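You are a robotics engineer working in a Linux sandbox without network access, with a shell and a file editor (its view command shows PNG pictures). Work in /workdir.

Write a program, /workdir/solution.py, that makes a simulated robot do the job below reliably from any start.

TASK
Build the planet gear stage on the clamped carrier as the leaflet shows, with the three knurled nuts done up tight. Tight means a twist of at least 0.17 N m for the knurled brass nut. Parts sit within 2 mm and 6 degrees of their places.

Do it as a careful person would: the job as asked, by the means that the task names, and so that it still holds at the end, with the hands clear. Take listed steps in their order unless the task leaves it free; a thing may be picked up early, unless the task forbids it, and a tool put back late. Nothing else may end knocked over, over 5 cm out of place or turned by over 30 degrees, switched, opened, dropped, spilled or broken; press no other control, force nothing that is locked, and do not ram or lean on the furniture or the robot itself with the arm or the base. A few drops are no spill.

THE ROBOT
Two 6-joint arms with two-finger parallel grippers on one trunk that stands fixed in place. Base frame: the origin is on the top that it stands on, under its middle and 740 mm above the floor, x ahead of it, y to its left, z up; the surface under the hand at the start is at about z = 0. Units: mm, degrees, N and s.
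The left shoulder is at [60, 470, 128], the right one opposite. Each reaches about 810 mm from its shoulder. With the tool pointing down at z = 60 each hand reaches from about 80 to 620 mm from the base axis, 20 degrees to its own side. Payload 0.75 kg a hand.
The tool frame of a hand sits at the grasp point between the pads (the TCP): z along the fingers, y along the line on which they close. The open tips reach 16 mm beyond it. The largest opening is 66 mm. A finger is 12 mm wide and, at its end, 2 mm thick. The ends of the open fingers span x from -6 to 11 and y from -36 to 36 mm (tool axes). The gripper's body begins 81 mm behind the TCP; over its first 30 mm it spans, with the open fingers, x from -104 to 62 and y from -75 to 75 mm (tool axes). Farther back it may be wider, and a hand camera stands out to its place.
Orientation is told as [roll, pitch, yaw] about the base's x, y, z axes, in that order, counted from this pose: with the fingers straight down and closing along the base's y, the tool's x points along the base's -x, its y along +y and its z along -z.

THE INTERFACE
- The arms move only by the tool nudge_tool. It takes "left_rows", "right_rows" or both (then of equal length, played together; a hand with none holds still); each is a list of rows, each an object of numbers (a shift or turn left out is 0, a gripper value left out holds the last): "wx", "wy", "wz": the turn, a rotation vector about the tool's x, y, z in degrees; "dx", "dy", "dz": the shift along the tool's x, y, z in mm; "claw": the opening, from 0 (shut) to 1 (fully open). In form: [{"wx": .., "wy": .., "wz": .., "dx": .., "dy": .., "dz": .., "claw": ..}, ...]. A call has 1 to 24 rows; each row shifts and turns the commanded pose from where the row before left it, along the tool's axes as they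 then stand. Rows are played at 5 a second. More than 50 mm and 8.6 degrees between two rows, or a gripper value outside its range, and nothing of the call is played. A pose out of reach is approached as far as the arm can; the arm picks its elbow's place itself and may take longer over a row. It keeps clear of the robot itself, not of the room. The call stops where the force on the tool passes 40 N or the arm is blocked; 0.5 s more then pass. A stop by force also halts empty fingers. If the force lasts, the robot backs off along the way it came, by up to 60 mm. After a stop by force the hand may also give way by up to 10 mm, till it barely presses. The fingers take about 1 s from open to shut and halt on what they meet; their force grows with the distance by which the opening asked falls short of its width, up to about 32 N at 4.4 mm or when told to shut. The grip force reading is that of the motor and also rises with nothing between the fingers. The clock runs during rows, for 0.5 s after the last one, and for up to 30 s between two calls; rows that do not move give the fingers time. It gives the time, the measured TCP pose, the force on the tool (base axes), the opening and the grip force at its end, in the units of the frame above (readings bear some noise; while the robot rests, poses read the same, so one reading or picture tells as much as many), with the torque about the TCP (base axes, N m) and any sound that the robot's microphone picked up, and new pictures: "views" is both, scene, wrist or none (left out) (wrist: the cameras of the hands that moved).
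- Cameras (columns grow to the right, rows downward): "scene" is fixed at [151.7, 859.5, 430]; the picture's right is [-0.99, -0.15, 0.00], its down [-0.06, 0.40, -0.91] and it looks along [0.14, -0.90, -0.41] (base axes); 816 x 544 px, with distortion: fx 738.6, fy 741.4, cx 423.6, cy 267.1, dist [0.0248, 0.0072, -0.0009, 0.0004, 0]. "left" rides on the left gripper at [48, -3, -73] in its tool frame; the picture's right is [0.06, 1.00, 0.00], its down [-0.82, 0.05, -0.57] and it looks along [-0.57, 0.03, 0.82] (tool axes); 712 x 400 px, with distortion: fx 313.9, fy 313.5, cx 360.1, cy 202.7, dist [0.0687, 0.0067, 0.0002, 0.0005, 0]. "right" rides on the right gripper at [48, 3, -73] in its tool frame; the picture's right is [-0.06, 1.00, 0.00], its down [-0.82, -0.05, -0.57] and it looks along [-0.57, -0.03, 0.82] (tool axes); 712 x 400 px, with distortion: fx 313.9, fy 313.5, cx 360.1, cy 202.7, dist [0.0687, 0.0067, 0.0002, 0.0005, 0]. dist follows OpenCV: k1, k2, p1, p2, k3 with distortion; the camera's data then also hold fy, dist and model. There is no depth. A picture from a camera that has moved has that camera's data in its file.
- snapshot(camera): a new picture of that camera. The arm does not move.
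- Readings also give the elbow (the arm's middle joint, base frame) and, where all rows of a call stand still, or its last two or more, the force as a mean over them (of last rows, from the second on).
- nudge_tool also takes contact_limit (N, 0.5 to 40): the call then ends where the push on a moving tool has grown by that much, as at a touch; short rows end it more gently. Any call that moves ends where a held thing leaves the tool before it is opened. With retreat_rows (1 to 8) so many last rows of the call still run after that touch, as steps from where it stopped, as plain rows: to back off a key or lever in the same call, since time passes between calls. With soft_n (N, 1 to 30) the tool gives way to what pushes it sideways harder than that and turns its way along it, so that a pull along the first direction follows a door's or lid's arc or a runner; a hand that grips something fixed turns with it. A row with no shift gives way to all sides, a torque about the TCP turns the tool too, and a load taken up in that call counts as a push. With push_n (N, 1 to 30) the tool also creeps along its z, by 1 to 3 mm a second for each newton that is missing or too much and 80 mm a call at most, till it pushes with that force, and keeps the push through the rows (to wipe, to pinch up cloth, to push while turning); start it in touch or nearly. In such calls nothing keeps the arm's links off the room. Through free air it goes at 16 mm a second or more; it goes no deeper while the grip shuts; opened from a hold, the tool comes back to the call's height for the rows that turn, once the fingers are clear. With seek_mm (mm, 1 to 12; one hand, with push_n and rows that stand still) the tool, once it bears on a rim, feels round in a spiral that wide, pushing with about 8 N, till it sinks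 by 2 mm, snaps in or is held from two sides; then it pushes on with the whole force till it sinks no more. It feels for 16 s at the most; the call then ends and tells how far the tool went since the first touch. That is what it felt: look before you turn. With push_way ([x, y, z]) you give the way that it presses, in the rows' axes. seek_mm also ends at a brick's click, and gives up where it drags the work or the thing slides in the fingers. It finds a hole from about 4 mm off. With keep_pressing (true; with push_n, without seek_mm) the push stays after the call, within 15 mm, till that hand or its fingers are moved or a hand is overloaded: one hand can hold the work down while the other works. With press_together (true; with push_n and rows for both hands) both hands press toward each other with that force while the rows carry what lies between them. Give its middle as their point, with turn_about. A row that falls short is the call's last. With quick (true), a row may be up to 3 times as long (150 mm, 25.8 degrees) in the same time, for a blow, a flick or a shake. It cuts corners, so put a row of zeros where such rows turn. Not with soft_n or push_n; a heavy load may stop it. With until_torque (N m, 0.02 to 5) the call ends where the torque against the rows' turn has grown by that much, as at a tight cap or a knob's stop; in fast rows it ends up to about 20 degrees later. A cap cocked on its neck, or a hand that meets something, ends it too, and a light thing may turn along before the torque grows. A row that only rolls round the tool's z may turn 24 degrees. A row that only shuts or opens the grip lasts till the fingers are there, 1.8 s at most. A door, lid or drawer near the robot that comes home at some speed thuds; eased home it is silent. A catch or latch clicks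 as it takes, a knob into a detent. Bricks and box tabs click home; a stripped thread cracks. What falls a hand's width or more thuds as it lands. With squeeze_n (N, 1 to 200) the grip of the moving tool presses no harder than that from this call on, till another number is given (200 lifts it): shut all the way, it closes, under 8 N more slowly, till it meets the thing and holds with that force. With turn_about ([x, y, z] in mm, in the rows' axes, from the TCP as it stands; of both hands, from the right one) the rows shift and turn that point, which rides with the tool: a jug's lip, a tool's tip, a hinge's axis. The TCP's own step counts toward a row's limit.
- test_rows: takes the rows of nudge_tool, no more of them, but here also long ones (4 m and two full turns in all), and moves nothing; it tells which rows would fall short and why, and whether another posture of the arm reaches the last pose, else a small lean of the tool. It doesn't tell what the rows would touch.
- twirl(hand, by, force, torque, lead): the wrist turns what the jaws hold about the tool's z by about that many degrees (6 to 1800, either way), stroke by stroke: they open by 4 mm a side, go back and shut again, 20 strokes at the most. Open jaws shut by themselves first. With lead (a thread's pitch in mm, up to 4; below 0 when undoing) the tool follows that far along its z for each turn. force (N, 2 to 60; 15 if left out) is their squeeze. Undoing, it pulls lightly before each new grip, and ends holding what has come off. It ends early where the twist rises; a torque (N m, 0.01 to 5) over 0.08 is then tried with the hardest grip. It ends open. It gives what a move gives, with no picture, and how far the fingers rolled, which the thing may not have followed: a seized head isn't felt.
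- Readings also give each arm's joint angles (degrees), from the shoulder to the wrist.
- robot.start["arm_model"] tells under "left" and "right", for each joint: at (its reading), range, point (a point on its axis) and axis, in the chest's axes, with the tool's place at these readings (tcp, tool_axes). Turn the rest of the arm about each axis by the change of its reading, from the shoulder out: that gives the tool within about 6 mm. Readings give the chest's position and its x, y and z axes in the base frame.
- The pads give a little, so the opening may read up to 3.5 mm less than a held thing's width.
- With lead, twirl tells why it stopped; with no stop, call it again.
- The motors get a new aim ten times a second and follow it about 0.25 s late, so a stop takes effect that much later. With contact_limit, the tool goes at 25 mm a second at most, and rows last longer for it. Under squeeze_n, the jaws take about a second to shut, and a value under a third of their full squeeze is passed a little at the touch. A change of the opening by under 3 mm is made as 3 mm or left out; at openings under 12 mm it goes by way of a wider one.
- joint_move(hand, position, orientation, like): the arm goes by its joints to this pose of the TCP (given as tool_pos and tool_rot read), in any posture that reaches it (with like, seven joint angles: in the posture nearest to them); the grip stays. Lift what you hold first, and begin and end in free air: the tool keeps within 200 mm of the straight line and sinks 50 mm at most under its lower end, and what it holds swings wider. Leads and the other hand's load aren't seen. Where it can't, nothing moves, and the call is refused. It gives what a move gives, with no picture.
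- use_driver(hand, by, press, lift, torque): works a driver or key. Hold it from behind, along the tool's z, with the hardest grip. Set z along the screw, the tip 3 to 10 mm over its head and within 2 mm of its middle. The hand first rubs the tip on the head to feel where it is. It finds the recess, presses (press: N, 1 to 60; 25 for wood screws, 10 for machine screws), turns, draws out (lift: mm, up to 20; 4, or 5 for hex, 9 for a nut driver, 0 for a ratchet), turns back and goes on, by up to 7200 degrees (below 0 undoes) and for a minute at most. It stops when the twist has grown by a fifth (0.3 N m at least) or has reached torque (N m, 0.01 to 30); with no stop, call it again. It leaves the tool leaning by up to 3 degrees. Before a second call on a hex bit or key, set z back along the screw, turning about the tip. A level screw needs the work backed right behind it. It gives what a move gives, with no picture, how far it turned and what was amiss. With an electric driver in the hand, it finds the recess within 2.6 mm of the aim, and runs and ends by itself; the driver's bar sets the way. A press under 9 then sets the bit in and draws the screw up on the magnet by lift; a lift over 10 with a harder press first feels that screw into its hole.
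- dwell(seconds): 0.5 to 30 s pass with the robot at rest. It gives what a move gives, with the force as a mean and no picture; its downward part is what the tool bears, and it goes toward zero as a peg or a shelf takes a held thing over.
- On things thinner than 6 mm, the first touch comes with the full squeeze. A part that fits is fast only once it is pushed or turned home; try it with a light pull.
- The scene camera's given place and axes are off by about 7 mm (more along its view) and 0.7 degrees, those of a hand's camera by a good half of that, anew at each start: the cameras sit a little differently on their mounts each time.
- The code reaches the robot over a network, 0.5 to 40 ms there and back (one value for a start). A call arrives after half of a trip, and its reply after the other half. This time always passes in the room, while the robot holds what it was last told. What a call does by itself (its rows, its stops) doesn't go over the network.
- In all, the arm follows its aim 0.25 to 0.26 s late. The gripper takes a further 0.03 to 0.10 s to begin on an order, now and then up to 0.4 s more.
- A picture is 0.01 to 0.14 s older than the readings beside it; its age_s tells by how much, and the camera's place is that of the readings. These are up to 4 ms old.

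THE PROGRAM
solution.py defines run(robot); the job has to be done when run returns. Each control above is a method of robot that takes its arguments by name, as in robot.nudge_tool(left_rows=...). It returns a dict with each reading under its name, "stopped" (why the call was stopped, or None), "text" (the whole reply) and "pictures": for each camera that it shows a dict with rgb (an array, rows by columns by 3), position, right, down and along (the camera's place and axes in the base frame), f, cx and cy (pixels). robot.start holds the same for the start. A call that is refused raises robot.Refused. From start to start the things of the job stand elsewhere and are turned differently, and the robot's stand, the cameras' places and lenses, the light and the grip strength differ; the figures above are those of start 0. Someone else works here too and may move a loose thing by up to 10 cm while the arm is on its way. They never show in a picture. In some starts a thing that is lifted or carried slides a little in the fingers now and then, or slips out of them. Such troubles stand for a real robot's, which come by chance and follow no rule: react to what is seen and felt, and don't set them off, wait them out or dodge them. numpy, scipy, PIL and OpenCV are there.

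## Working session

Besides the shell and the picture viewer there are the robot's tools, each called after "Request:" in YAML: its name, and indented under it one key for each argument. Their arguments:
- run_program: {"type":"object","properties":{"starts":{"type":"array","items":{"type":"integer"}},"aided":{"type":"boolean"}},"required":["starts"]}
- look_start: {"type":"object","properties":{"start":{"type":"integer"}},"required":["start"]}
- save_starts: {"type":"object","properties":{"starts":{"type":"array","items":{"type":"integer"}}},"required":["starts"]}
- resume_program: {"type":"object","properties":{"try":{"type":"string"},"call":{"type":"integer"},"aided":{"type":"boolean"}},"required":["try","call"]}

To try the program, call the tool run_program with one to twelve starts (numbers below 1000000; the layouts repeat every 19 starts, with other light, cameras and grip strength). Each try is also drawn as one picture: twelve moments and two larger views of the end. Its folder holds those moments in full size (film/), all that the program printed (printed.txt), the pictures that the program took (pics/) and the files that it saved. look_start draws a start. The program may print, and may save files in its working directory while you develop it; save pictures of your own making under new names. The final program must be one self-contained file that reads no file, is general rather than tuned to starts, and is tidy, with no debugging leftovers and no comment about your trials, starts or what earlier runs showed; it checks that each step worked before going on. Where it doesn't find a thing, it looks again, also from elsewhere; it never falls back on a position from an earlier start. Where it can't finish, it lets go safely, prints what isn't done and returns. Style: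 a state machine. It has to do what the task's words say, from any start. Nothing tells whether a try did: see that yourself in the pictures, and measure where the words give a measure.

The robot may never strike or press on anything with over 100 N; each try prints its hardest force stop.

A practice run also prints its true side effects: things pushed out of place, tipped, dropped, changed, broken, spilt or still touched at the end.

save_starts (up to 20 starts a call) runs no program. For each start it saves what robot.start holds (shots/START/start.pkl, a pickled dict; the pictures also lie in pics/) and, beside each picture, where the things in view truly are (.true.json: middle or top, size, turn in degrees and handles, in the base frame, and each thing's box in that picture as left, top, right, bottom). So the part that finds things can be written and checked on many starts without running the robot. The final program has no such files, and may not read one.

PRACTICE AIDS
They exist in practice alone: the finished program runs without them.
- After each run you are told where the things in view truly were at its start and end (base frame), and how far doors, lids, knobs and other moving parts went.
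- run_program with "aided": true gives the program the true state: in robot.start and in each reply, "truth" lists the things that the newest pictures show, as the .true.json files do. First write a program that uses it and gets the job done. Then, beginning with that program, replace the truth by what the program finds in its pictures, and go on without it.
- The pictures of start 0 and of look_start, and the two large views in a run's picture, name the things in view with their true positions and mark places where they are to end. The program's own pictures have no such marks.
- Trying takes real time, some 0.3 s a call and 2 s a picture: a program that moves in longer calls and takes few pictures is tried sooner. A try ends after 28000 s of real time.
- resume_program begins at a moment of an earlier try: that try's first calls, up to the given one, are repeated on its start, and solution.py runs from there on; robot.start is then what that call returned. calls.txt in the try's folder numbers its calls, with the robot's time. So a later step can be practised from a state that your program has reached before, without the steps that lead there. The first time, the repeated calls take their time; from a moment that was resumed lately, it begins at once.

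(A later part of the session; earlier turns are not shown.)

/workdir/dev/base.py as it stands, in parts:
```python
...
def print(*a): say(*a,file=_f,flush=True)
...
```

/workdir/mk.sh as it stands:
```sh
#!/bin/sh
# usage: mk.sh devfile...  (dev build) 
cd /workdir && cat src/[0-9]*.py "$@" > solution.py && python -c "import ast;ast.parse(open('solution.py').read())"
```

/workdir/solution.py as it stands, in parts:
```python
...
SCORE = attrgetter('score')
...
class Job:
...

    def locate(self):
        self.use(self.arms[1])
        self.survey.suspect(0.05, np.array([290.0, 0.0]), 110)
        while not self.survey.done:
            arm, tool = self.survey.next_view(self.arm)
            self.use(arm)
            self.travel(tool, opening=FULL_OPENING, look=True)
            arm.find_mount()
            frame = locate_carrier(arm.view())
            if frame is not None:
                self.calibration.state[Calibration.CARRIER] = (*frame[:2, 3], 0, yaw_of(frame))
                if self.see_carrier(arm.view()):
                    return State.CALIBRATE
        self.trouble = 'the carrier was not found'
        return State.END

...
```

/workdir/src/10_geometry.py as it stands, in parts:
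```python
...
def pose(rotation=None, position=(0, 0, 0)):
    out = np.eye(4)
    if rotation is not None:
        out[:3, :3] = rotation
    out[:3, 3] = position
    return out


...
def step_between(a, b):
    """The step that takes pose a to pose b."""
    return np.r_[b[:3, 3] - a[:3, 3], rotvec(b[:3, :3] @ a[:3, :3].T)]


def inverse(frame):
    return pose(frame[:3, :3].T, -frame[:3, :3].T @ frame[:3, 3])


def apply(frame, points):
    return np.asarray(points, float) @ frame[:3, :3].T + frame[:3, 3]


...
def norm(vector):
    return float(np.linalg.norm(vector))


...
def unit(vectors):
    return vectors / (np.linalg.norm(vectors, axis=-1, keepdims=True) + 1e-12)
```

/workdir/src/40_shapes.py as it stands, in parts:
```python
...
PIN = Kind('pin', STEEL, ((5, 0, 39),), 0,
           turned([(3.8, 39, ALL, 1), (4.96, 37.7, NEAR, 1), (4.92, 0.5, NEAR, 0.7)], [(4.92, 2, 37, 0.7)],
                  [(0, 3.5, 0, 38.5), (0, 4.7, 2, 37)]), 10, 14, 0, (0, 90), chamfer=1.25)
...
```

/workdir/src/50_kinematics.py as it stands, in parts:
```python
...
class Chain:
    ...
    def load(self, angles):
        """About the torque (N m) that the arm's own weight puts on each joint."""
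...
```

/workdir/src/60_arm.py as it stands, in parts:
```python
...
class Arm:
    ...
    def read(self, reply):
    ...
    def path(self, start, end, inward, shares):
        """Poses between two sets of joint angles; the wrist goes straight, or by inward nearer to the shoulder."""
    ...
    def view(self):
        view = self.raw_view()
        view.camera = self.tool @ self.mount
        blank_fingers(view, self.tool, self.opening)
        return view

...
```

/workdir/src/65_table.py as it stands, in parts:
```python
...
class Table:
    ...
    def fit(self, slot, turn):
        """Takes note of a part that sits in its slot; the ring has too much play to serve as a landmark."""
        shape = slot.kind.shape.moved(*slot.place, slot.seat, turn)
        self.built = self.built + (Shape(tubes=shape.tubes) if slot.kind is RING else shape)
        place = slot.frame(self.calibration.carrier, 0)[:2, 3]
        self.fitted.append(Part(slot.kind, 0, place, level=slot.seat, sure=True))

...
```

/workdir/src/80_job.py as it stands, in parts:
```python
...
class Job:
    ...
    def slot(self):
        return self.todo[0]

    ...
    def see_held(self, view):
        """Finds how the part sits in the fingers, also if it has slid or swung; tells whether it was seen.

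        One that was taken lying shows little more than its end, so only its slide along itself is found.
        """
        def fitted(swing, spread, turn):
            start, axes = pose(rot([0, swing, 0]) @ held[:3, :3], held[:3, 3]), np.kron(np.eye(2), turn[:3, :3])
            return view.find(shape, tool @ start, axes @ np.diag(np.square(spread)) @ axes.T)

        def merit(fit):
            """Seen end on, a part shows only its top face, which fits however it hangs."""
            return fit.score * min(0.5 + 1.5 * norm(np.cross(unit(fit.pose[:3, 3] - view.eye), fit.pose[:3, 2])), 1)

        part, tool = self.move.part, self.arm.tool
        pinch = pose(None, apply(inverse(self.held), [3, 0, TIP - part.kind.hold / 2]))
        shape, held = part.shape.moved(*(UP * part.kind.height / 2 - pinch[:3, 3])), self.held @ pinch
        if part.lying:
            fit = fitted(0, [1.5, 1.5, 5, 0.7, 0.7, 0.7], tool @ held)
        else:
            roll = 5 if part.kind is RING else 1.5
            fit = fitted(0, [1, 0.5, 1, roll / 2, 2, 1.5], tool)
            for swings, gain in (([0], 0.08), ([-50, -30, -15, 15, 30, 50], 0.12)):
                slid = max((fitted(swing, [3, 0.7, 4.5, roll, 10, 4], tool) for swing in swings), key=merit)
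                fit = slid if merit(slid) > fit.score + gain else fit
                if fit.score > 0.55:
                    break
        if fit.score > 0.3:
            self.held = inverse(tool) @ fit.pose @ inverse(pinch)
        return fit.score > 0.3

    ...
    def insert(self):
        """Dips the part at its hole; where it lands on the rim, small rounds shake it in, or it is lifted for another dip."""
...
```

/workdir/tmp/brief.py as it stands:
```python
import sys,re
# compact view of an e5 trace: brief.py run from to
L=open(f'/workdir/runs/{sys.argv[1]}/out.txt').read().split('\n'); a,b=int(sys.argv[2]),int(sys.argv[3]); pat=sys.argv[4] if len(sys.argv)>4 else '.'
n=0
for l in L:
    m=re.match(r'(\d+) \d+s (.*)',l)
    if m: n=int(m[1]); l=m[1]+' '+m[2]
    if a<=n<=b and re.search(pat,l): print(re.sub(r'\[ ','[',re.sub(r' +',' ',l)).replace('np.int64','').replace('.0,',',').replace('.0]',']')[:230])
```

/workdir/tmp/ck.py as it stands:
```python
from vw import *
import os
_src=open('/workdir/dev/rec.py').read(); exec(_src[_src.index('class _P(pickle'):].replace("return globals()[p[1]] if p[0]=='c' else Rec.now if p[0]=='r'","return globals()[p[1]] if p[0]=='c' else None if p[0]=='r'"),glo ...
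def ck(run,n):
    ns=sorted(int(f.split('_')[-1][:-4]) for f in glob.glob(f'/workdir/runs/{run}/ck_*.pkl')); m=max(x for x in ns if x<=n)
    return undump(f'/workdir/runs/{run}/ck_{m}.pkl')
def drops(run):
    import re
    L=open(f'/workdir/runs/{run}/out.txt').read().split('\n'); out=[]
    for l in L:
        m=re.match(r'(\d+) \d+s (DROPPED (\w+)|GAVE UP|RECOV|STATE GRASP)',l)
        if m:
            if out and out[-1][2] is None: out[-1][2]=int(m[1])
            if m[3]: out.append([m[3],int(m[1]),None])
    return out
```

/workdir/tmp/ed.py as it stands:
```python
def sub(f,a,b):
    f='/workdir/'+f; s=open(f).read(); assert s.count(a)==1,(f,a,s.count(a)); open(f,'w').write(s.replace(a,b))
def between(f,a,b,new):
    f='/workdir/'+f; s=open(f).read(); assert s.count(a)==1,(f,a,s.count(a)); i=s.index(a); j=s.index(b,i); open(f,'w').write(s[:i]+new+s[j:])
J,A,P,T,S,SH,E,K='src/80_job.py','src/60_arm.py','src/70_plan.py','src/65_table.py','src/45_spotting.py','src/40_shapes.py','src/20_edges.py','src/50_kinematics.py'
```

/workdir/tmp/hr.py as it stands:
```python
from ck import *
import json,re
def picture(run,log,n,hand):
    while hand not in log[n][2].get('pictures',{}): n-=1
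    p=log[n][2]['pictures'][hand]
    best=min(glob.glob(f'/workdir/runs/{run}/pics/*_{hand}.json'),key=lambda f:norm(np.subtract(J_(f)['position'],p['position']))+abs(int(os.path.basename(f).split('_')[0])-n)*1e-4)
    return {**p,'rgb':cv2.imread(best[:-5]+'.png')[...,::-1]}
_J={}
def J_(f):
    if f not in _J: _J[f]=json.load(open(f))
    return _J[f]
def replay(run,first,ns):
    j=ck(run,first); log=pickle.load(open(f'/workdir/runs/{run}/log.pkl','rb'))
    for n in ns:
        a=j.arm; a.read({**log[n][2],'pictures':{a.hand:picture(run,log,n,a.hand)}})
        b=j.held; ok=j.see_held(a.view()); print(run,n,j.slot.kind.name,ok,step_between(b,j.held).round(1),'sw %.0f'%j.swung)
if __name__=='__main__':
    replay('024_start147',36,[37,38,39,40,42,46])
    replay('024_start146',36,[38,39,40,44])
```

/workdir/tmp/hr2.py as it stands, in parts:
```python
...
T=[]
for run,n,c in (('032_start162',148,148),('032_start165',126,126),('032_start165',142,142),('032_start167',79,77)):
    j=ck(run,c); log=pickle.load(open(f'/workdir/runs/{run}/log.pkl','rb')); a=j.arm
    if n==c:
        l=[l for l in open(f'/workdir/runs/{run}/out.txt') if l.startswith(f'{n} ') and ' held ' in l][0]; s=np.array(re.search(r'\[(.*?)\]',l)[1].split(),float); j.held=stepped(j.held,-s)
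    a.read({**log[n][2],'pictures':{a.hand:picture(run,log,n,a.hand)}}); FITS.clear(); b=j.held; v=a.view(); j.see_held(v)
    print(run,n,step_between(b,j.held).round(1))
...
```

View /workdir/tmp/a.png

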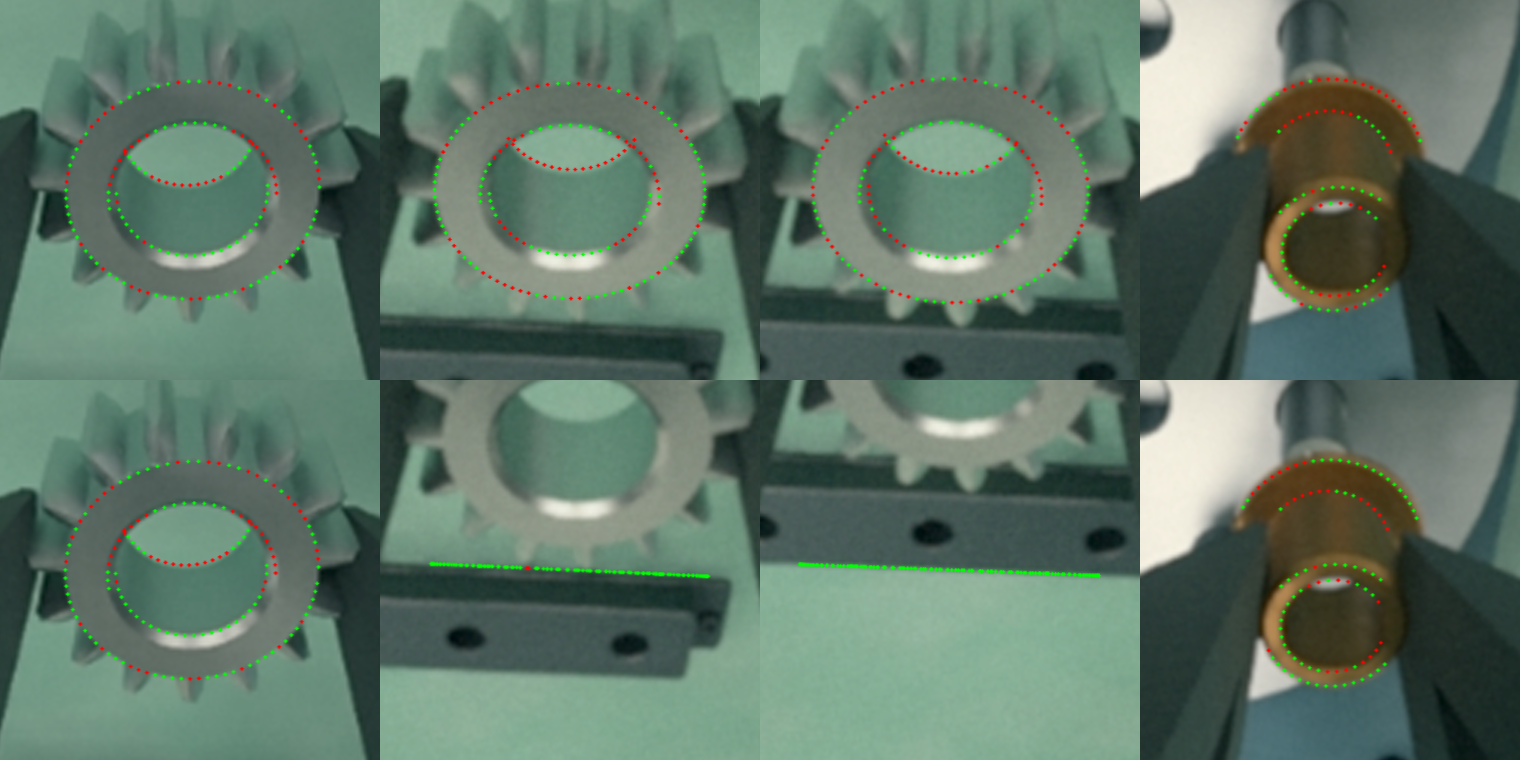

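```bash
cd /workdir; cat > tmp/e7.py <<'EOF'
from ed import *
between(J,"        def merit(fit):","        part, tool = self.move.part",'''        def merit(fit):
            """Seen end on or edge on, a part's rims run together and fit too easily."""
            facing = min(abs(unit(fit.pose[:3, 3] - view.eye) @ fit.pose[:3, 2]), 1)
            return fit.score * min(0.5 + 1.5 * np.sqrt(1 - facing ** 2), 2.5 * facing, 1)

''')
sub(J,"""                if fit.score > 0.55:
                    break""","""                if fit.score > 0.42:
                    break""")
EOF
cd tmp; python e7.py; cd ..; ./mk.sh; python tmp/hr2.py | grep start; python tmp/hr.py; python - <<'EOF'
import sys; sys.path.insert(0,'/workdir/tmp')
from hr import *
import pickle
def replay2(run,first,ns,base):
    j=ck(run,first); log=pickle.load(open(f'/workdir/runs/{run}/log.pkl','rb'))
    for n in ns:
        a=j.arm; a.read({**log[n-base][2],'pictures':{a.hand:picture(run,log,n-base,a.hand)}})
        b=j.held; ok=j.see_held(a.view()); print(run,n,j.slot.kind.name,ok,step_between(b,j.held).round(1),'sw %.0f'%j.swung)
replay2('029_start116',692,[693,694,695,696,697],676)
replay2('029_start116',729,[731,732,733,734,735,739,740],676)
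replay2('032_start167',77,[78,79,82],0)
EOF
sed -n '/def see_held/,/def see_work/p' src/80_job.py
```

```text
032_start162 148 [-0.   0.2  0.3  0.1  0.7  0. ]
032_start165 126 [-0.   0.1  0.1  0.   0.6 -0. ]
032_start165 142 [-0.1  0.1  0.2  0.   0.2  0. ]
032_start167 79 [-1.4  0.1  2.2 -0.2 -1.3 -0. ]
024_start147 37 pin True [-0.1  0.1  0.2 -0.  -0.1 -0. ] sw 0
024_start147 38 pin True [-0.1  0.1  0.2 -0.1  0.  -0. ] sw 0
024_start147 39 pin True [ 0.1 -0.  -0.2 -0.   0.2  0. ] sw 0
024_start147 40 pin True [-0.9 -0.  -0.1  0.  -1.5  0. ] sw 1
024_start147 42 pin True [ 0.4  0.2 -0.1 -0.3  0.3 -0. ] sw 1
024_start147 46 pin True [ 0.8 -0.1 -1.6  0.  -0.1  0.1] sw 1
024_start146 38 pin True [-0.   0.   0.3 -0.1  0.1  0. ] sw 1
024_start146 39 pin True [ 0.  -0.3 -1.8  0.3 -2.  -0.2] sw 3
024_start146 40 pin True [-0.2  0.  -0.   0.1  0.1 -0. ] sw 3
024_start146 44 pin True [ 0.4  0.2 -0.1 -0.2  0.7  0.1] sw 2
029_start116 693 plate True [ 0.5 -0.1 -0.3 -0.7  0.3  0.5] sw 1
029_start116 694 plate True [ 0.1 -0.  -0.1  0.1 -0.1 -0. ] sw 1
029_start116 695 plate True [-1.1  0.1 -0.4 -0.1 -2.8  0.4] sw 2
029_start116 696 plate False [0. 0. 0. 0. 0. 0.] sw 2
029_start116 697 plate False [0. 0. 0. 0. 0. 0.] sw 2
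029_start116 731 plate True [-0.  -0.  -0.2  0.   0.1  0.7] sw 1
029_start116 732 plate True [ 0.  -0.  -0.1 -0.   0.1 -0.3] sw 0
029_start116 733 plate True [ 1.7  0.2 -0.8  0.2  6.2  0.5] sw 6
029_start116 734 plate True [ 0.4  0.  -0.1 -0.   2.8  0.3] sw 9
029_start116 735 plate True [0.3 0.  0.2 0.1 2.2 0.1] sw 11
    def see_held(self, view):
        """Finds how the part sits in the fingers, also if it has slid or swung; tells whether it was seen.

        One that was taken lying shows little more than its end, so only its slide along itself is found.
        """
        def fitted(swing, spread, turn):
            start, axes = pose(rot([0, swing, 0]) @ held[:3, :3], held[:3, 3]), np.kron(np.eye(2), turn[:3, :3])
            return view.find(shape, tool @ start, axes @ np.diag(np.square(spread)) @ axes.T)

        def merit(fit):
            """Seen end on or edge on, a part's rims run together and fit too easily."""
            facing = min(abs(unit(fit.pose[:3, 3] - view.eye) @ fit.pose[:3, 2]), 1)
            return fit.score * min(0.5 + 1.5 * np.sqrt(1 - facing ** 2), 2.5 * facing, 1)

        part, tool = self.move.part, self.arm.tool
        pinch = pose(None, apply(inverse(self.held), [3, 0, TIP - part.kind.hold / 2]))
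        shape, held = part.shape.moved(*(UP * part.kind.height / 2 - pinch[:3, 3])), self.held @ pinch
        if part.lying:
            fit = fitted(0, [1.5, 1.5, 5, 0.7, 0.7, 0.7], tool @ held)
        else:
            roll = 5 if part.kind is RING else 1.5
            fit = fitted(0, [1, 0.5, 1, roll / 2, 2, 1.5], tool)
            for swings, gain in (([0], 0.08), ([-50, -30, -15, 15, 30, 50], 0.12)):
                slid = max((fitted(swing, [3, 0.7, 4.5, roll, 10, 4], tool) for swing in swings), key=merit)
                fit = slid if merit(slid) > fit.score + gain else fit
                if fit.score > 0.42:
                    break
        if fit.score > 0.3:
            self.held = inverse(tool) @ fit.pose @ inverse(pinch)
        return fit.score > 0.3

    def see_work(self):Traceback (most recent call last):
  File "<stdin>", line 10, in <module>
  File "<stdin>", line 7, in replay2
  File "/workdir/src/60_arm.py", line 32, in read
    angles = np.array(reply[f'{self.hand}_joint angles'])[JOINTS]
                      ~~~~~^^^^^^^^^^^^^^^^^^^^^^^^^^^^^
KeyError: 'right_joint angles'
```

```bash
cd /workdir; cat > tmp/e8.py <<'EOF'
from ed import *
between(J,"        def merit(fit):","        part, tool = self.move.part",'''        def merit(fit):
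            """Seen edge on, or if it is a pin end on, a part's rims run together and fit too easily."""
            sight = apply(inverse(fit.pose), view.eye)
            aslant, facing = norm(unit(sight)[:2]), abs(unit(sight)[2])
            return fit.score * min(2.5 * facing, 0.5 + 1.5 * aslant if part.kind is PIN else 1, 1)

''')
EOF
cd tmp; python e8.py; cd ..; ./mk.sh; python tmp/hr2.py | grep start; python tmp/hr.py | awk '{print $NF}' | tr '\n' ' '; python - <<'EOF'
import sys; sys.path.insert(0,'/workdir/tmp')
from hr import *
import pickle
def replay2(run,first,ns,base):
    j=ck(run,first); log=pickle.load(open(f'/workdir/runs/{run}/log.pkl','rb'))
    for n in ns:
        a=j.arm; a.read({**log[n-base][2],'pictures':{a.hand:picture(run,log,n-base,a.hand)}})
        b=j.held; ok=j.see_held(a.view()); print(run,n,j.slot.kind.name,ok,step_between(b,j.held).round(1),'sw %.0f'%j.swung)
replay2('029_start116',692,[693,694,695,696,697],676)
replay2('029_start116',711,[712,713,714,715,716],676)
replay2('032_start167',77,[78,79,82],0)
EOF
grep -h " held " runs/03[12]*/out.txt runs/02[1-3]*/out.txt | grep -v tilt | awk '{split($4,a,"/"); print int(a[1]*20)/20}' | sort -n | uniq -c
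```

```text
032_start162 148 [-0.   0.2  0.3  0.1  0.7  0. ]
032_start165 126 [-0.   0.1  0.1  0.   0.6 -0. ]
032_start165 142 [-0.1  0.1  0.2  0.   0.2  0. ]
032_start167 79 [-1.4  0.1  2.2 -0.2 -1.3 -0. ]
0 0 0 1 1 1 1 3 3 2 029_start116 693 plate True [ 0.5 -0.1 -0.3 -0.7  0.3  0.5] sw 1
029_start116 694 plate True [ 0.1 -0.  -0.1  0.1 -0.1 -0. ] sw 1
029_start116 695 plate True [-1.1  0.1 -0.4 -0.1 -2.8  0.4] sw 2
029_start116 696 plate True [-1.4  0.1 -0.1 -0.9 -7.6  0.3] sw 10
029_start116 697 plate True [ -2.7  -0.   -0.4   0.3 -15.8  -0. ] sw 26
029_start116 712 plate True [ 0.5 -0.2 -0.6 -0.2  0.5  0.6] sw 0
029_start116 713 plate True [ 0.1  0.1 -0.1  0.2 -0.1  0. ] sw 0
029_start116 714 plate True [-1.6  0.   0.   0.1 -8.4 -0.1] sw 9
029_start116 715 plate True [-1.6  0.  -0.1 -0.3 -5.5 -0.2] sw 14
029_start116 716 plate True [ -2.3  -0.    0.1   0.2 -15.7  -0.5] sw 30
032_start167 78 bush True [ 0.3  0.   0.2 -0.1  0.4  0. ] sw 1
032_start167 79 bush True [-0.2 -0.   0.4 -0.1 -0.   0. ] sw 1
032_start167 82 bush True [ 0.1 -0.  -0.2  0.1 -0.2 -0. ] sw 1
      1 0.2
      4 0.3
      2 0.35
     30 0.4
     45 0.45
    116 0.5
    176 0.55
    247 0.6
    199 0.65
     88 0.7
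     80 0.75
     51 0.8
     26 0.85
      5 0.9
```

```bash
cd /workdir; cat src/00_head.py src/10_geometry.py; sed -n 256,301p src/20_edges.py; cat src/30_fingers.py; sed -n 11,48p src/40_shapes.py; sed -n 85,150p src/50_kinematics.py; sed -n 170,238p src/65_table.py
```

```text
"""Builds the planet gear stage on the clamped carrier."""

from copy import copy
from dataclasses import dataclass, replace
from enum import Enum, auto
from functools import cached_property
from operator import attrgetter

import cv2
import numpy as np
from scipy.spatial.transform import Rotation

# ---------------------------------------------------------------- geometry (mm, degrees)

UP = np.array([0.0, 0.0, 1.0])
TOOL_DOWN = np.diag([-1.0, 1.0, -1.0])


def rot(vector):
    """Rotation matrix of a rotation vector."""
    return cv2.Rodrigues(np.radians(np.asarray(vector, float)))[0]


def rotvec(matrix):
    """Rotation vector of a rotation matrix or a pose."""
    return Rotation.from_matrix(matrix[:3, :3]).as_rotvec(degrees=True)


def pose(rotation=None, position=(0, 0, 0)):
    out = np.eye(4)
    if rotation is not None:
        out[:3, :3] = rotation
    out[:3, 3] = position
    return out


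def upright(x, y, z=0.0, yaw=0.0):
    return pose(rot([0, 0, yaw]), [x, y, z])


def shifted(frames, by):
    """One or many poses, shifted in the outer axes."""
    out = np.array(frames, float)
    out[..., :3, 3] += by
    return out


def spun(frame, angle, about):
    """The pose after a turn about the vertical through a point."""
    return upright(*about[:2], 0, angle) @ shifted(frame, -np.r_[about[:2], 0])


def stepped(frame, step):
    """The pose after a shift and a turn about its own origin, both in the outer axes."""
    return pose(rot(step[3:]) @ frame[:3, :3], frame[:3, 3] + step[:3])


def step_between(a, b):
    """The step that takes pose a to pose b."""
    return np.r_[b[:3, 3] - a[:3, 3], rotvec(b[:3, :3] @ a[:3, :3].T)]


def inverse(frame):
    return pose(frame[:3, :3].T, -frame[:3, :3].T @ frame[:3, 3])


def apply(frame, points):
    return np.asarray(points, float) @ frame[:3, :3].T + frame[:3, 3]


def apply_all(frames, points):
    """The points as each of many poses carries them."""
    return points @ np.swapaxes(frames[..., :3, :3], -1, -2) + frames[..., None, :3, 3]


def polar(radius, angle):
    return radius * np.array([np.cos(np.radians(angle)), np.sin(np.radians(angle))])


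def bearing_of(vector):
    return np.degrees(np.arctan2(vector[1], vector[0]))


def yaw_of(frame):
    return bearing_of(frame[:2, 0])


def tilt_of(frames):
    return np.degrees(np.arccos(np.clip(frames[..., 2, 2], -1, 1)))


def lean_of(tools):
    return 180 - tilt_of(tools)


def wrap(angle, period=360.0):
    return (angle + period / 2) % period - period / 2


def norm(vector):
    return float(np.linalg.norm(vector))


def dot(a, b):
    return (a * b).sum(-1)


def unit(vectors):
    return vectors / (np.linalg.norm(vectors, axis=-1, keepdims=True) + 1e-12)



    @cached_property
    def cast(self):
        """Redness, blueness and brightness (logarithms), each counted from that of the green table."""
        logs = np.log(cv2.GaussianBlur(self.rgb, (0, 0), 1.0) + 4)
        cast = np.dstack([logs[..., 0] - logs[..., 1], logs[..., 2] - logs[..., 1], logs[..., 1]])
        green = (cast[..., 0] < -0.18) & (cast[..., 1] < 0.05) & (cast[..., 2] > 4.0) & self.free
        return cast - np.median(cast[green] if green.sum() > 500 else cast.reshape(-1, 3), axis=0)

    @cached_property
    def tint(self):
        """The same, counted from the table nearby, which takes out soft shadows."""
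        rough = cv2.morphologyEx(self.cast[..., 2], cv2.MORPH_GRADIENT, np.ones((11, 11))) > 0.2
        plain = ((abs(self.cast) < (0.12, 0.12, 0.8)).all(2) & ~rough & self.free).astype(np.float32)
        return self.cast - cv2.blur(self.cast * plain[..., None], (61, 61)) / (cv2.blur(plain, (61, 61))[..., None] + 0.005)

    @cached_property
    def warm(self):
        """The pixels that are redder than the table, as bare metal is."""
        return self.tint[..., 0] > 0.12

    @cached_property
    def metals(self):
        """How far each pixel looks like a yellow metal, and how far like a grey one, from 0 to 1."""
        yellow, bare = np.clip([(-self.tint[..., 1] - 0.1) / 0.25, (self.tint[..., 0] - 0.02) / 0.1], 0, 1)
        return yellow, bare * (1 - yellow)

    @cached_property
    def marked(self):
        """The pixels that don't show the table."""
        return self.warm | (abs(self.tint[..., 1]) > 0.2) | (abs(self.tint[..., 2]) > 0.3)


def filled(pieces, size):
    """The mask of an outline, given by the pixels of each of its convex pieces."""
    mask = np.zeros(size, np.uint8)
    for pixels in pieces:
        cv2.fillConvexPoly(mask, cv2.convexHull(np.round(pixels * 8).astype(np.int32)), 1, shift=3)
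    return mask > 0


def grown(mask, pixels):
    disc = cv2.getStructuringElement(cv2.MORPH_ELLIPSE, (2 * pixels + 1, 2 * pixels + 1))
    return cv2.dilate(mask.astype(np.uint8), disc) > 0


# ---------------------------------------------------------------- the gripper (tool axes)

FULL_OPENING = 66.0
TIP = 16.0                                  # how far the fingertips reach beyond the TCP
TIP_FRONT, TIP_BACK = 8.4, -1.45            # where a fingertip's end lies along x
FRONT_EDGE = np.array([0.201, 0.436, -1.0])
BACK_EDGE = np.array([-0.362, 0.101, -1.0])
BODY = np.array([(x, y * side, z) for side in (-1, 1) for x, y, z in (
    (62, 15, -70), (62, 20, -100), (40, 25, -70), (25, 45, -65), (25, 75, -65), (0, 75, -65), (-30, 75, -65),
    (-30, 45, -65), (-55, 25, -85), (-80, 25, -88), (-104, 25, -88), (-104, 25, -135), (-30, 75, -105),
    (25, 75, -105), (40, 30, -150), (-50, 30, -150), (35, 40, -200), (-35, 40, -200))], float)


def finger_corners(opening):
    """Outer front, inner front and inner back corner of the fingertip on the +y side."""
    y = opening / 2 - 0.04
    return np.array([[TIP_FRONT, y + 1.96, TIP], [TIP_FRONT, y, TIP], [TIP_BACK, y, TIP]])


def finger_shape(opening):
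    outer, front, back = finger_corners(opening)
    edges = [(front - (1, 0, 0), back + (1, 0, 0), 2), (back + 2 * BACK_EDGE, back + 38 * BACK_EDGE, 1),
             (outer + 2 * FRONT_EDGE, outer + 36 * FRONT_EDGE, 1)]
    return Shape(lines=[(a * (1, side, 1), b * (1, side, 1), np.zeros(3), weight)
                        for side in (-1, 1) for a, b, weight in edges])


def finger_points(opening, heights=(0, 5, 11, 18, 26, 35, 46, 60)):
    """Points round both fingers, so far behind their tips."""
    outer, front, back = finger_corners(opening)
    sections = []
    for height in heights:
        a, b = outer + height * FRONT_EDGE, back + height * BACK_EDGE
        sections += [np.linspace(a, (b[0], a[1], a[2]), 3), np.linspace((a[0], b[1], a[2]), b, 3)]
    return np.vstack([np.vstack(sections) * (1, side, 1) for side in (-1, 1)])


def blank_fingers(view, tool, opening):
    """Marks the pixels of the view that the fingers cover."""
    outer, front, back = finger_corners(opening)
    root = outer + 43 * FRONT_EDGE
    outline = np.vstack([np.linspace(root + (0, 75, 0), root, 6), np.linspace(root, outer, 6), [front],
                         np.linspace(back, back + 75 * BACK_EDGE, 8)])
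    covered = np.zeros(view.free.shape, np.uint8)
    for side in (-1, 1):
        pixels = view.project(apply(tool, outline * (1, side, 1)))
        pixels = np.vstack([pixels, [pixels[-1, 0], 1000], [pixels[0, 0], 1000]])
        cv2.fillPoly(covered, [np.round(pixels).astype(np.int32)], 1)
    view.free &= cv2.dilate(covered, np.ones((7, 7), np.uint8)) == 0


def camera_mount(view, tool, opening):
    """The camera's true pose in the tool's axes, from the fingers in its picture, and the fit's score."""
    shape = finger_shape(opening)
    fits = [view.fit(shape, view.search(shape, shifted(tool, depth * view.camera[:3, 2]), 14),
                     [5, 5, 5, 0.25, 0.25, 0.25], reaches=(6, 4, 3, 2, 1.5, 1.5), prior=tool)
            for depth in np.arange(-18, 19, 3)]
    best = max(fits, key=lambda fit: fit.score)
    return inverse(best.pose) @ view.camera, best.score


def carrier_shape():
    """The carrier, about the point of the table under its middle; x points at a pin's hole."""
    rims = [(0, 0, 57.25, DISC, ALL, 1), (0, 0, 5.28, DISC - 0.6, ALL, 1.5)]
    sides, lines, tubes = [], [], [(0, 0, 0, 56.5, 10, DISC - 1)]
    for pin, stud in zip(PIN_ANGLES, STUD_ANGLES):
        rims.append((*polar(PIN_CIRCLE, pin), 5.25, DISC - 0.6, ALL, 1.5))
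        x, y = polar(STUD_CIRCLE, stud)
        rims += [(x, y, 5.85, DISC, NEAR, 0.7), (x, y, 6.0, DISC + 19.5, ALL, 0.5), (x, y, 2.85, DISC + 38.8, FAR, 0.5)]
        sides += [(x, y, 5.85, DISC + 1, DISC + 18, 0.7), (x, y, 3.0, DISC + 21, DISC + 38, 0.7)]
        tubes += [(x, y, 0, 5.8, DISC, DISC + 19.5), (x, y, 0, 2.85, DISC, DISC + 38.8)]
    for a in (-1, 1):
        lines.append(((62.9 * a, -82, 10.2), (62.9 * a, 82, 10.2), (-a, 0, 0), 0.7))
        tubes += [(0, a * y, 0, 12, 10, 22) for y in (60, 72, 80)]
        for b in (-1, 1):
            lines.append(((14 * b, 90.6 * a, 10.2), (55 * b, 90.6 * a, 10.2), (0, -a, 0), 0.7))
            rims += [(51.7 * a, 79.6 * b, 4.3, 13.6, FAR, 0.7), (51.7 * a, 79.6 * b, 4.3, 10.4, NEAR, 0.7)]
    return Shape(rims, sides, lines, tubes)


CARRIER = carrier_shape()
BASE = np.array([63.0, 91.0])                 # half the size of the carrier's base plate
BASE_TOP = 10.0
STAGE_TOP = DISC + 58                         # nothing on the carrier rises above this


def turned(rims, sides, tubes):
    """A shape made of circles, cylinders and tubes about one axis."""
    return Shape([(0, 0, *rim) for rim in rims], [(0, 0, *side) for side in sides], (),
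                 [(0, 0, *tube) for tube in tubes])


def hoop(radius, z):
    return [(*polar(radius, angle), z) for angle in range(0, 360, 15)]


# redness, blueness and brightness of each metal's warmest spots, counted from the table's
STEEL, DARK_STEEL, BRONZE, BRASS = (0.25, 0.09, 0.1), (0.1, 0.13, -0.65), (0.65, -0.68, -0.55), (0.45, -0.5, -0.1)

class Calibration:
    """Kalman filter for how far each joint truly stands from its reading, and for where things are.

    Each arm has six offsets and three compliances (shoulder, elbow, wrist pitch). The carrier has a
    place and a turn, and the loose part that is being watched has a place on the table.
    """

    ARM = {'left': slice(0, 9), 'right': slice(9, 18)}
    CARRIER, WATCHED = slice(18, 22), slice(22, 24)
    DRIFT = np.array([0.05, 0.07, 0.1, 0.15, 0.15, 0.1])     # offsets' wander over 30 degrees of travel

    def __init__(self):
        self.state = np.r_[[0, 0.8, 0, 0, 0, 0, -0.11, 0, 0] * 2, np.zeros(6)]
        self.covariance = np.diag(np.r_[[1.5, 1.0, 1.2, 4.0, 1.2, 3.5, 0.06, 0.3, 0.6] * 2, 20, 20, 2, 3, 1, 1] ** 2)

    @property
    def carrier(self):
        return upright(*self.state[self.CARRIER])

    @property
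    def table(self):
        return self.state[self.CARRIER][2]

    @property
    def watched(self):
        return upright(*self.state[self.WATCHED], self.table)

    def watch(self, place, spread):
        self.state[self.WATCHED] = place[:2]
        self.covariance[self.WATCHED, :] = self.covariance[:, self.WATCHED] = 0
        self.covariance[self.WATCHED, self.WATCHED] = spread ** 2 * np.eye(2)

    @staticmethod
    def terms(chain, angles):
        return np.c_[np.eye(6), np.diag(chain.load(angles))[:, [1, 2, 4]]]

    def error(self, hand, chain, angles):
        return self.terms(chain, angles) @ self.state[self.ARM[hand]]

    def travelled(self, hand, change):
        at = np.arange(6) + self.ARM[hand].start
        self.covariance[at, at] += self.DRIFT ** 2 * min(abs(change).max() / 30, 1.5)

    def sensitivity(self, hand, chain, angles, frame, on_carrier):
        """How the seen pose of the carrier, or else of the watched part, changes with the state."""
        rates = np.zeros((6, len(self.state)))
        true_angles = angles + self.error(hand, chain, angles)
        rates[:, self.ARM[hand]] = -chain.rates(true_angles, frame[:3, 3]) @ self.terms(chain, angles)
        rates[2, self.CARRIER.start + 2] = 1
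        if on_carrier:
            rates[[0, 1, 5], self.CARRIER.start + np.array([0, 1, 3])] = 1
        else:
            rates[:2, self.WATCHED] = np.eye(2)
        return rates

    def spread(self, rates, scatter):
        return rates @ self.covariance @ rates.T + np.diag(np.square(scatter))

    def update(self, rates, spread, step, info):
        """Takes in a fit that moved a thing by step from where it was expected within spread."""
        stiffness = np.linalg.inv(spread)
        gain = self.covariance @ rates.T @ stiffness
        self.state = self.state + gain @ step
        self.covariance = self.covariance - gain @ (spread - np.linalg.inv(info + stiffness)) @ gain.T


def outlook(arm, azimuth, radius, roll):
    """A pose from which the hand's camera looks over the table; azimuth counts towards the other arm."""
    azimuth *= -np.sign(arm.chain.shoulder[1])
    turn = rot([0, 0, azimuth + roll]) @ TOOL_DOWN @ rot([0, 12, 0])
    return pose(turn, np.r_[arm.chain.shoulder[:2] + polar(radius, azimuth), 440] + HAND_LENGTH * turn[:, 2])


class Survey:
    """Keeps track of where a thing may lie unseen, and picks the views that show most of that."""

    def __init__(self, arms):
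        self.spots = np.array([(x, y, 10.0) for x in range(-60, 701, 20) for y in range(-600, 601, 20)])
        apart = np.min([np.linalg.norm(self.spots[:, :2] - arm.chain.shoulder[:2], axis=1) for arm in arms], 0)
        self.area = (apart > 120) & (apart < 700) & (np.linalg.norm(self.spots, axis=1) > 90)
        self.doubt = np.zeros(len(self.spots))
        self.outlooks = [entry for arm in arms for entry in self.outlooks_of(arm)]

    def outlooks_of(self, arm):
        view = arm.view()
        room = cv2.distanceTransform(np.pad(view.free, 1).astype(np.uint8), cv2.DIST_L2, 3)
        for tool in [outlook(arm, azimuth, radius, roll) for azimuth in (-15, 10, 35, 55, 72)
                     for radius in (130, 220, 310, 400, 480) for roll in (-70, 0, 70)]:
            if arm.margins(tool).min() > 2:
                view.camera = tool @ arm.mount
                u, v = np.clip(np.round(view.project(self.spots)) + 1, 0, np.array(room.shape[::-1]) - 1).astype(int).T
                distance = np.linalg.norm(self.spots - view.eye, axis=1)
                margin = room[v, u] * distance / view.focal[0]
                yield arm, tool, 0.9 * np.clip(margin / 40, 0, 1) * np.clip((620 - distance) / 170, 0, 1)

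    def suspect(self, everywhere, near=None, spread=70.0):
        self.doubt = everywhere * self.area
        if near is not None:
            self.doubt = self.doubt + 30 * np.exp(-(np.linalg.norm(self.spots[:, :2] - near[:2], axis=1) / spread) ** 2 / 2)

    @property
    def done(self):
        return self.doubt[self.area].mean() < 0.05

    def next_view(self, active):
        """The arm and the pose that show most for the time that it takes to get there."""
        def worth(entry):
            arm, tool, shows = entry
            step = step_between(arm.tool, tool)
            return shows @ self.doubt / (3 + max(norm(step[:3]) / 150, norm(step[3:]) / 35) + 10 * (arm is not active))

        arm, tool, shows = max(self.outlooks, key=worth)
        self.doubt = self.doubt * (1 - shows)
        return arm, tool


def locate_carrier(view):
    """The carrier's rough pose, from its blue base plate, or None."""
    tint = view.tint
    blue = (tint[..., 1] > 0.2) & (tint[..., 1] - tint[..., 0] > 0.38) & (tint[..., 2] > -1.5) & view.free
    blue = cv2.morphologyEx(blue.astype(np.uint8), cv2.MORPH_OPEN, np.ones((3, 3)))
    count, labels, stats, _ = cv2.connectedComponentsWithStats(grown(blue, 12).astype(np.uint8))
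    for label in 1 + np.argsort(-stats[1:, cv2.CC_STAT_AREA])[:3]:
        pixels = np.argwhere((labels == label) & (blue > 0))[::4, ::-1]
        if len(pixels) < 50:
            break
        middle, size, angle = cv2.minAreaRect(view.on_level(pixels, 10)[:, :2].astype(np.float32))
        yaw = wrap(angle + 90 * (size[0] > size[1]), 180)
        fit = max((view.find(CARRIER, upright(*middle, 0, turn), np.diag(np.square([12.0, 12, 8, 3, 3, 4])))
                   for turn in (0, yaw, yaw + 180)), key=SCORE)
        if fit.score > 0.35:
            return fit.pose
    return None
```

```bash
cd /workdir; cat > tmp/e9.py <<'EOF'
from ed import *
sub('src/30_fingers.py',"best = max(fits, key=lambda fit: fit.score)","best = max(fits, key=SCORE)")
sub(J,"""    def locate(self):
""","""    def locate(self):
        \"\"\"Looks for the carrier, first where both hands can work.\"\"\"
""")
EOF
cd tmp; python e9.py; cd ..; ./mk.sh; python -m pyflakes solution.py 2>&1 | head; awk 'length>130' solution.py | wc -l; awk '{print length}' solution.py | sort -n | tail -3; ./mk.sh dev/rec.py dev/hooks.py; rm -rf old/src_v7; cp -r src old/src_v7
```

```text
python3.13: No module named pyflakes
3
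132
133
138
```

Request:
run_program:
  starts: [168,169,170,152]
  aided: true

```text
start 168: the program ran to its end; ended at 1683 s after 761 calls; force stops 0; side effects: none; picture: runs/033_start168/film.png
truly, at the start (base frame, mm): planet pin middle [553.0, 289.0, 20.0], turned 0.0 degrees; flanged bronze bush middle [361.0, 217.0, 10.0], turned -89.0 degrees; planet gear middle [297.0, 63.0, 8.0], turned -170.0 degrees; planet pin middle [195.0, 109.0, 20.0], turned -74.0 degrees; flanged bronze bush middle [364.0, 286.0, 10.0], turned 69.0 degrees; planet gear middle [537.0, 78.0, 8.0], turned -113.0 degrees; planet pin middle [253.0, -63.0, 20.0], turned 114.0 degrees; flanged bronze bush middle [102.0, 237.0, 10.0], turned 172.0 degrees; planet gear middle [146.0, 108.0, 8.0], turned 72.0 degrees; toothed ring gear middle [388.0, -202.0, 9.0], turned -84.0 degrees; sun gear shaft middle [298.0, -25.0, 27.0], turned -135.0 degrees; carrier top plate middle [529.0, -134.0, 9.0], turned -175.0 degrees; sun shaft bearing middle [602.0, -268.0, 4.0], turned 32.0 degrees; knurled brass nut middle [174.0, -265.0, 11.0], turned -123.0 degrees; knurled brass nut middle [364.0, -95.0, 11.0], turned -59.0 degrees; knurled brass nut middle [427.0, -100.0, 11.0], turned -39.0 degrees
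truly, at the end (base frame, mm): planet pin middle [372.0, 2.0, 32.0], turned 146.0 degrees; planet pin middle [372.0, 48.0, 32.0], turned 56.0 degrees; planet gear middle [372.0, 2.0, 34.0], turned -139.0 degrees; planet pin middle [412.0, 25.0, 32.0], turned -169.0 degrees; planet gear middle [372.0, 48.0, 34.0], turned 99.0 degrees; toothed ring gear middle [384.0, 27.0, 33.0], turned 95.0 degrees; sun gear shaft middle [385.0, 25.0, 41.0], turned -123.0 degrees; carrier top plate middle [385.0, 25.0, 52.0], turned -90.0 degrees; sun shaft bearing middle [385.0, 25.0, 58.0], turned 84.0 degrees; knurled brass nut middle [399.0, 0.0, 63.0], turned 126.0 degrees; knurled brass nut middle [399.0, 50.0, 63.0], turned 21.0 degrees; knurled brass nut middle [356.0, 25.0, 63.0], turned -19.0 degrees
The stage is built and the three nuts are tight.
3490 1683

start 169: the program ran to its end; ended at 1451 s after 647 calls; force stops 0; side effects: none; picture: runs/033_start169/film.png
truly, at the start (base frame, mm): planet pin middle [177.0, 109.0, 20.0], turned 127.0 degrees; flanged bronze bush middle [308.0, 192.0, 10.0], turned -103.0 degrees; planet gear middle [210.0, 454.0, 8.0], turned 118.0 degrees; planet pin middle [379.0, -15.0, 20.0], turned -123.0 degrees; flanged bronze bush middle [255.0, 306.0, 10.0], turned -177.0 degrees; planet gear middle [83.0, 124.0, 8.0], turned 15.0 degrees; planet pin middle [141.0, 191.0, 20.0], turned -144.0 degrees; flanged bronze bush middle [237.0, 350.0, 10.0], turned 53.0 degrees; planet gear middle [420.0, 120.0, 8.0], turned 147.0 degrees; toothed ring gear middle [137.0, -111.0, 9.0], turned 101.0 degrees; sun gear shaft middle [168.0, -232.0, 27.0], turned 86.0 degrees; carrier top plate middle [407.0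, -85.0, 9.0], turned -92.0 degrees; sun shaft bearing middle [467.0, -209.0, 4.0], turned 63.0 degrees; knurled brass nut middle [246.0, -283.0, 11.0], turned -176.0 degrees; knurled brass nut middle [397.0, -299.0, 11.0], turned -81.0 degrees; knurled brass nut middle [360.0, -155.0, 11.0], turned -151.0 degrees
truly, at the end (base frame, mm): planet pin middle [312.0, 25.0, 32.0], turned 119.0 degrees; planet gear middle [272.0, 1.0, 34.0], turned 4.0 degrees; planet pin middle [271.0, 48.0, 32.0], turned 104.0 degrees; planet gear middle [312.0, 25.0, 34.0], turned -139.0 degrees; toothed ring gear middle [285.0, 25.0, 33.0], turned 92.0 degrees; sun gear shaft middle [285.0, 25.0, 41.0], turned 84.0 degrees; carrier top plate middle [285.0, 24.0, 52.0], turned 150.0 degrees; sun shaft bearing middle [285.0, 25.0, 58.0], turned -147.0 degrees; knurled brass nut middle [299.0, 0.0, 63.0], turned 159.0 degrees; knurled brass nut middle [256.0, 25.0, 63.0], turned -99.0 degrees; knurled brass nut middle [299.0, 50.0, 63.0], turned -116.0 degrees; safety goggles middle [605.0, 475.0, 37.0], turned -105.0 degrees; masking tape middle [605.0, -445.0, 13.0], turned -80.0 degrees
The stage is built and the three nuts are tight.
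1904 1451

start 170: the program ran to its end; ended at 1616 s after 732 calls; force stops 0; side effects: none; picture: runs/033_start170/film.png
truly, at the start (base frame, mm): planet pin middle [141.0, 1.0, 20.0], turned 37.0 degrees; flanged bronze bush middle [272.0, 222.0, 10.0], turned 30.0 degrees; planet gear middle [168.0, -44.0, 8.0], turned -21.0 degrees; planet pin middle [344.0, 333.0, 20.0], turned -18.0 degrees; flanged bronze bush middle [311.0, 135.0, 10.0], turned 78.0 degrees; planet gear middle [404.0, 83.0, 8.0], turned -159.0 degrees; planet pin middle [417.0, -179.0, 20.0], turned -54.0 degrees; flanged bronze bush middle [303.0, 45.0, 10.0], turned -45.0 degrees; planet gear middle [373.0, 147.0, 8.0], turned 177.0 degrees; toothed ring gear middle [195.0, -284.0, 9.0], turned 121.0 degrees; sun gear shaft middle [240.0, -394.0, 27.0], turned 123.0 degrees; carrier top plate middle [350.0, -402.0, 9.0], turned -176.0 degrees; sun shaft bearing middle [491.0, -172.0, 4.0], turned -84.0 degrees; knurled brass nut middle [566.0, -344.0, 11.0], turned -142.0 degrees; knurled brass nut middle [531.0, -466.0, 11.0], turned 111.0 degrees; knurled brass nut middle [667.0, -351.0, 11.0], turned 52.0 degrees
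truly, at the end (base frame, mm): planet gear middle [412.0, -75.0, 34.0], turned 59.0 degrees; planet gear middle [372.0, -99.0, 34.0], turned 35.0 degrees; toothed ring gear middle [385.0, -76.0, 33.0], turned -180.0 degrees; carrier top plate middle [385.0, -76.0, 52.0], turned -90.0 degrees; knurled brass nut middle [356.0, -75.0, 63.0], turned 83.0 degrees; knurled brass nut middle [399.0, -100.0, 63.0], turned 15.0 degrees
The stage is built and the three nuts are tight.
2390 1616

start 152: the program ran to its end; ended at 1507 s after 682 calls; force stops 0; side effects: none; picture: runs/033_start152/film.png
truly, at the start (base frame, mm): planet pin middle [326.0, 76.0, 20.0], turned 144.0 degrees; flanged bronze bush middle [471.0, -118.0, 10.0], turned -74.0 degrees; planet gear middle [508.0, 168.0, 8.0], turned -12.0 degrees; planet pin middle [408.0, 383.0, 20.0], turned 68.0 degrees; flanged bronze bush middle [238.0, -109.0, 10.0], turned 102.0 degrees; planet gear middle [187.0, 3.0, 8.0], turned 71.0 degrees; planet pin middle [234.0, 11.0, 20.0], turned 42.0 degrees; flanged bronze bush middle [184.0, 338.0, 10.0], turned -130.0 degrees; planet gear middle [289.0, 178.0, 8.0], turned 31.0 degrees; toothed ring gear middle [138.0, -270.0, 9.0], turned -43.0 degrees; sun gear shaft middle [397.0, -341.0, 27.0], turned -100.0 degrees; carrier top plate middle [494.0, 61.0, 9.0], turned -73.0 degrees; sun shaft bearing middle [284.0, -204.0, 4.0], turned 136.0 degrees; knurled brass nut middle [380.0, -460.0, 11.0], turned 154.0 degrees; knurled brass nut middle [298.0, -384.0, 11.0], turned -7.0 degrees; knurled brass nut middle [462.0, -353.0, 11.0], turned -166.0 degrees
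truly, at the end (base frame, mm): planet pin middle [321.0, -2.0, 32.0], turned 101.0 degrees; planet gear middle [322.0, -49.0, 34.0], turned -56.0 degrees; planet pin middle [321.0, -49.0, 32.0], turned 19.0 degrees; planet gear middle [362.0, -25.0, 34.0], turned 135.0 degrees; planet pin middle [362.0, -25.0, 32.0], turned 111.0 degrees; planet gear middle [321.0, -2.0, 34.0], turned -107.0 degrees; toothed ring gear middle [336.0, -25.0, 33.0], turned -93.0 degrees; sun gear shaft middle [335.0, -25.0, 41.0], turned -107.0 degrees; carrier top plate middle [335.0, -26.0, 52.0], turned -90.0 degrees; sun shaft bearing middle [335.0, -25.0, 58.0], turned 23.0 degrees; knurled brass nut middle [349.0, -50.0, 63.0], turned 122.0 degrees; knurled brass nut middle [306.0, -25.0, 63.0], turned -39.0 degrees; knurled brass nut middle [350.0, 0.0, 63.0], turned 164.0 degrees; safety goggles middle [655.0, 425.0, 37.0], turned -105.0 degrees
The stage is built and the three nuts are tight.
2001 1507
```

```bash
cd /workdir; for s in 168 169 170 152; do echo == $s; python tmp/brief.py 033_start$s 0 900 'SETBACK|STOP|EXAM|RING|PUSHING|NOPLAN|PRESS' | cut -c1-150; done; python tmp/tot.py 033; diff -rq src old/src_v7
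```

```text
== 168
220 STATE PRESS 12
227 RING [-1.2 2. ] 0.65 n238 [-1.2 2. ] PUSH
234 PUSHING to 30.00 give 1.00 radius 70.7 z 51.3 lean 0 from [-0.5 0.9]
240 RING [-1.2 1.8] 0.63 n239 [-1.2 2. ] PUSH
246 PUSHING to 36.75 give 2.50 radius 71.8 z 51.8 lean 0 from [-0.5 0.9]
251 RING [-1.2 2. ] 0.63 n240 [-1.2 2. ] PUSH
256 PUSHING to 36.25 give 3.00 radius 70.6 z 52.2 lean 0 from [-0.5 0.9]
261 RING [-1.1 1.9] 0.64 n240 [-1.2 2. ] PUSH
267 PUSHING to 37.00 give 3.00 radius 71.2 z 51.2 lean 0 from [-0.5 0.9]
273 RING [-1.1 1.9] 0.64 n239 [-1.2 2.2] PUSH
278 PUSHING to 37.50 give 3.00 radius 71.7 z 50.7 lean 0 from [-0.5 0.9]
281 RING [-0.1 0. ] 0.45 n289 [-1.2 2. ] CHOOSE
295 SETBACK 1 it could not be set down so that a hand can fit it at [246. -44.7 71. ]
593 SETBACK 1 it did not take the thread at [400.8 -1.5 84.7]
594 SETBACK 2 it slipped from the fingers at [399.8 -0.1 118.7]
== 169
59 NOPLAN pin []
59 SETBACK 6 it was not found at [268.3 46.5 112.9]
64 EXAMINED pin 0 heading 0 [377.7 -16.7 19.5] level 0.0 score 0.72 truly []
230 STATE PRESS 12
238 RING [-0.8 0.6] 0.60 n243 [0.2 0.5] CHOOSE
== 170
69 SETBACK 1 it could not be set down so that a hand can fit it at [244.5 12.2 75.9]
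86 SETBACK 1 it was not where it had been seen at [307.1 48.9 52.2]
90 EXAMINED bush 0 heading 0 [366. 62.5 9.5] level 0.0 score 0.83 truly []
135 SETBACK 1 it could not be set down so that a hand can fit it at [244.7 41.6 64. ]
176 SETBACK 1 it could not be set down so that a hand can fit it at [246.6 42.5 58.9]
202 SETBACK 1 it could not be set down so that a hand can fit it at [246.1 44.7 60.3]
224 SETBACK 1 it slipped from the fingers at [202. -232.5 112.9]
229 EXAMINED ring cant [0 0] heading 0 [199.4 -276.6 9. ] level 0.0 score 0.78 truly [([195, -280, 9], 0, 120.0)]
287 STATE PRESS 12
294 RING [0.1 0.1] 0.60 n240 [0.2 -0.5] CHOOSE
473 SETBACK 1 it was not seen on its stud at [383.9 -92.9 78.7]
== 152
238 STATE PRESS 12
245 RING [0.8 0.5] 0.61 n241 [1.2 0.5] CHOOSE
033_start152 256 total 2190.0 grip 29.0 [24, 27, 29, 27] [60, 325] [1, 1, 1, 1, 1, 1]
033_start152 394 total 2193.0 grip 29.0 [32, 33, 31, 37] [61, 327] [2, 2, 2, 1, 1, 1]
033_start152 541 total 2192.0 grip 29.0 [31, 29, 29, 26] [60, 328] [2, 2, 2, 1, 1, 1]
033_start168 309 total 2190.0 grip 32.9 [24, 25, 27, 23] [57, 330] [1, 1, 1, 1, 1, 1]
033_start168 447 total 2192.0 grip 33.0 [31, 22, 31, 31] [56, 326] [2, 2, 1, 1, 1, 1]
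033_start168 591 total 2201.0 grip 33.0 [29, 30, 33, 26] [51, 324] [5, 1, 2, 12, 1, 1]
033_start169 247 total 2194.0 grip 33.0 [33, 32, 33, 31] [59, 327] [1, 1, 1, 1, 1, 1]
033_start169 393 total 2199.0 grip 33.0 [36, 39, 35, 36] [59, 326] [1, 1, 2, 1, 1, 2]
033_start169 522 total 2196.0 grip 32.9 [33, 30, 35, 36] [57, 327] [2, 2, 2, 1, 1, 2]
033_start170 303 total 2183.0 grip 21.0 [25, 23, 19, 26] [60, 328] [2, 1, 2, 1, 1, 1]
033_start170 437 total 1829.0 grip 21.0 [25, 25, 27, 25] [60, 328] [1, 2, 2, 1, 1, 1]
033_start170 604 total 2187.0 grip 21.0 [25, 21, 21, 21] [30, 324] [3, 1, 1, 1, 1, 1]
```

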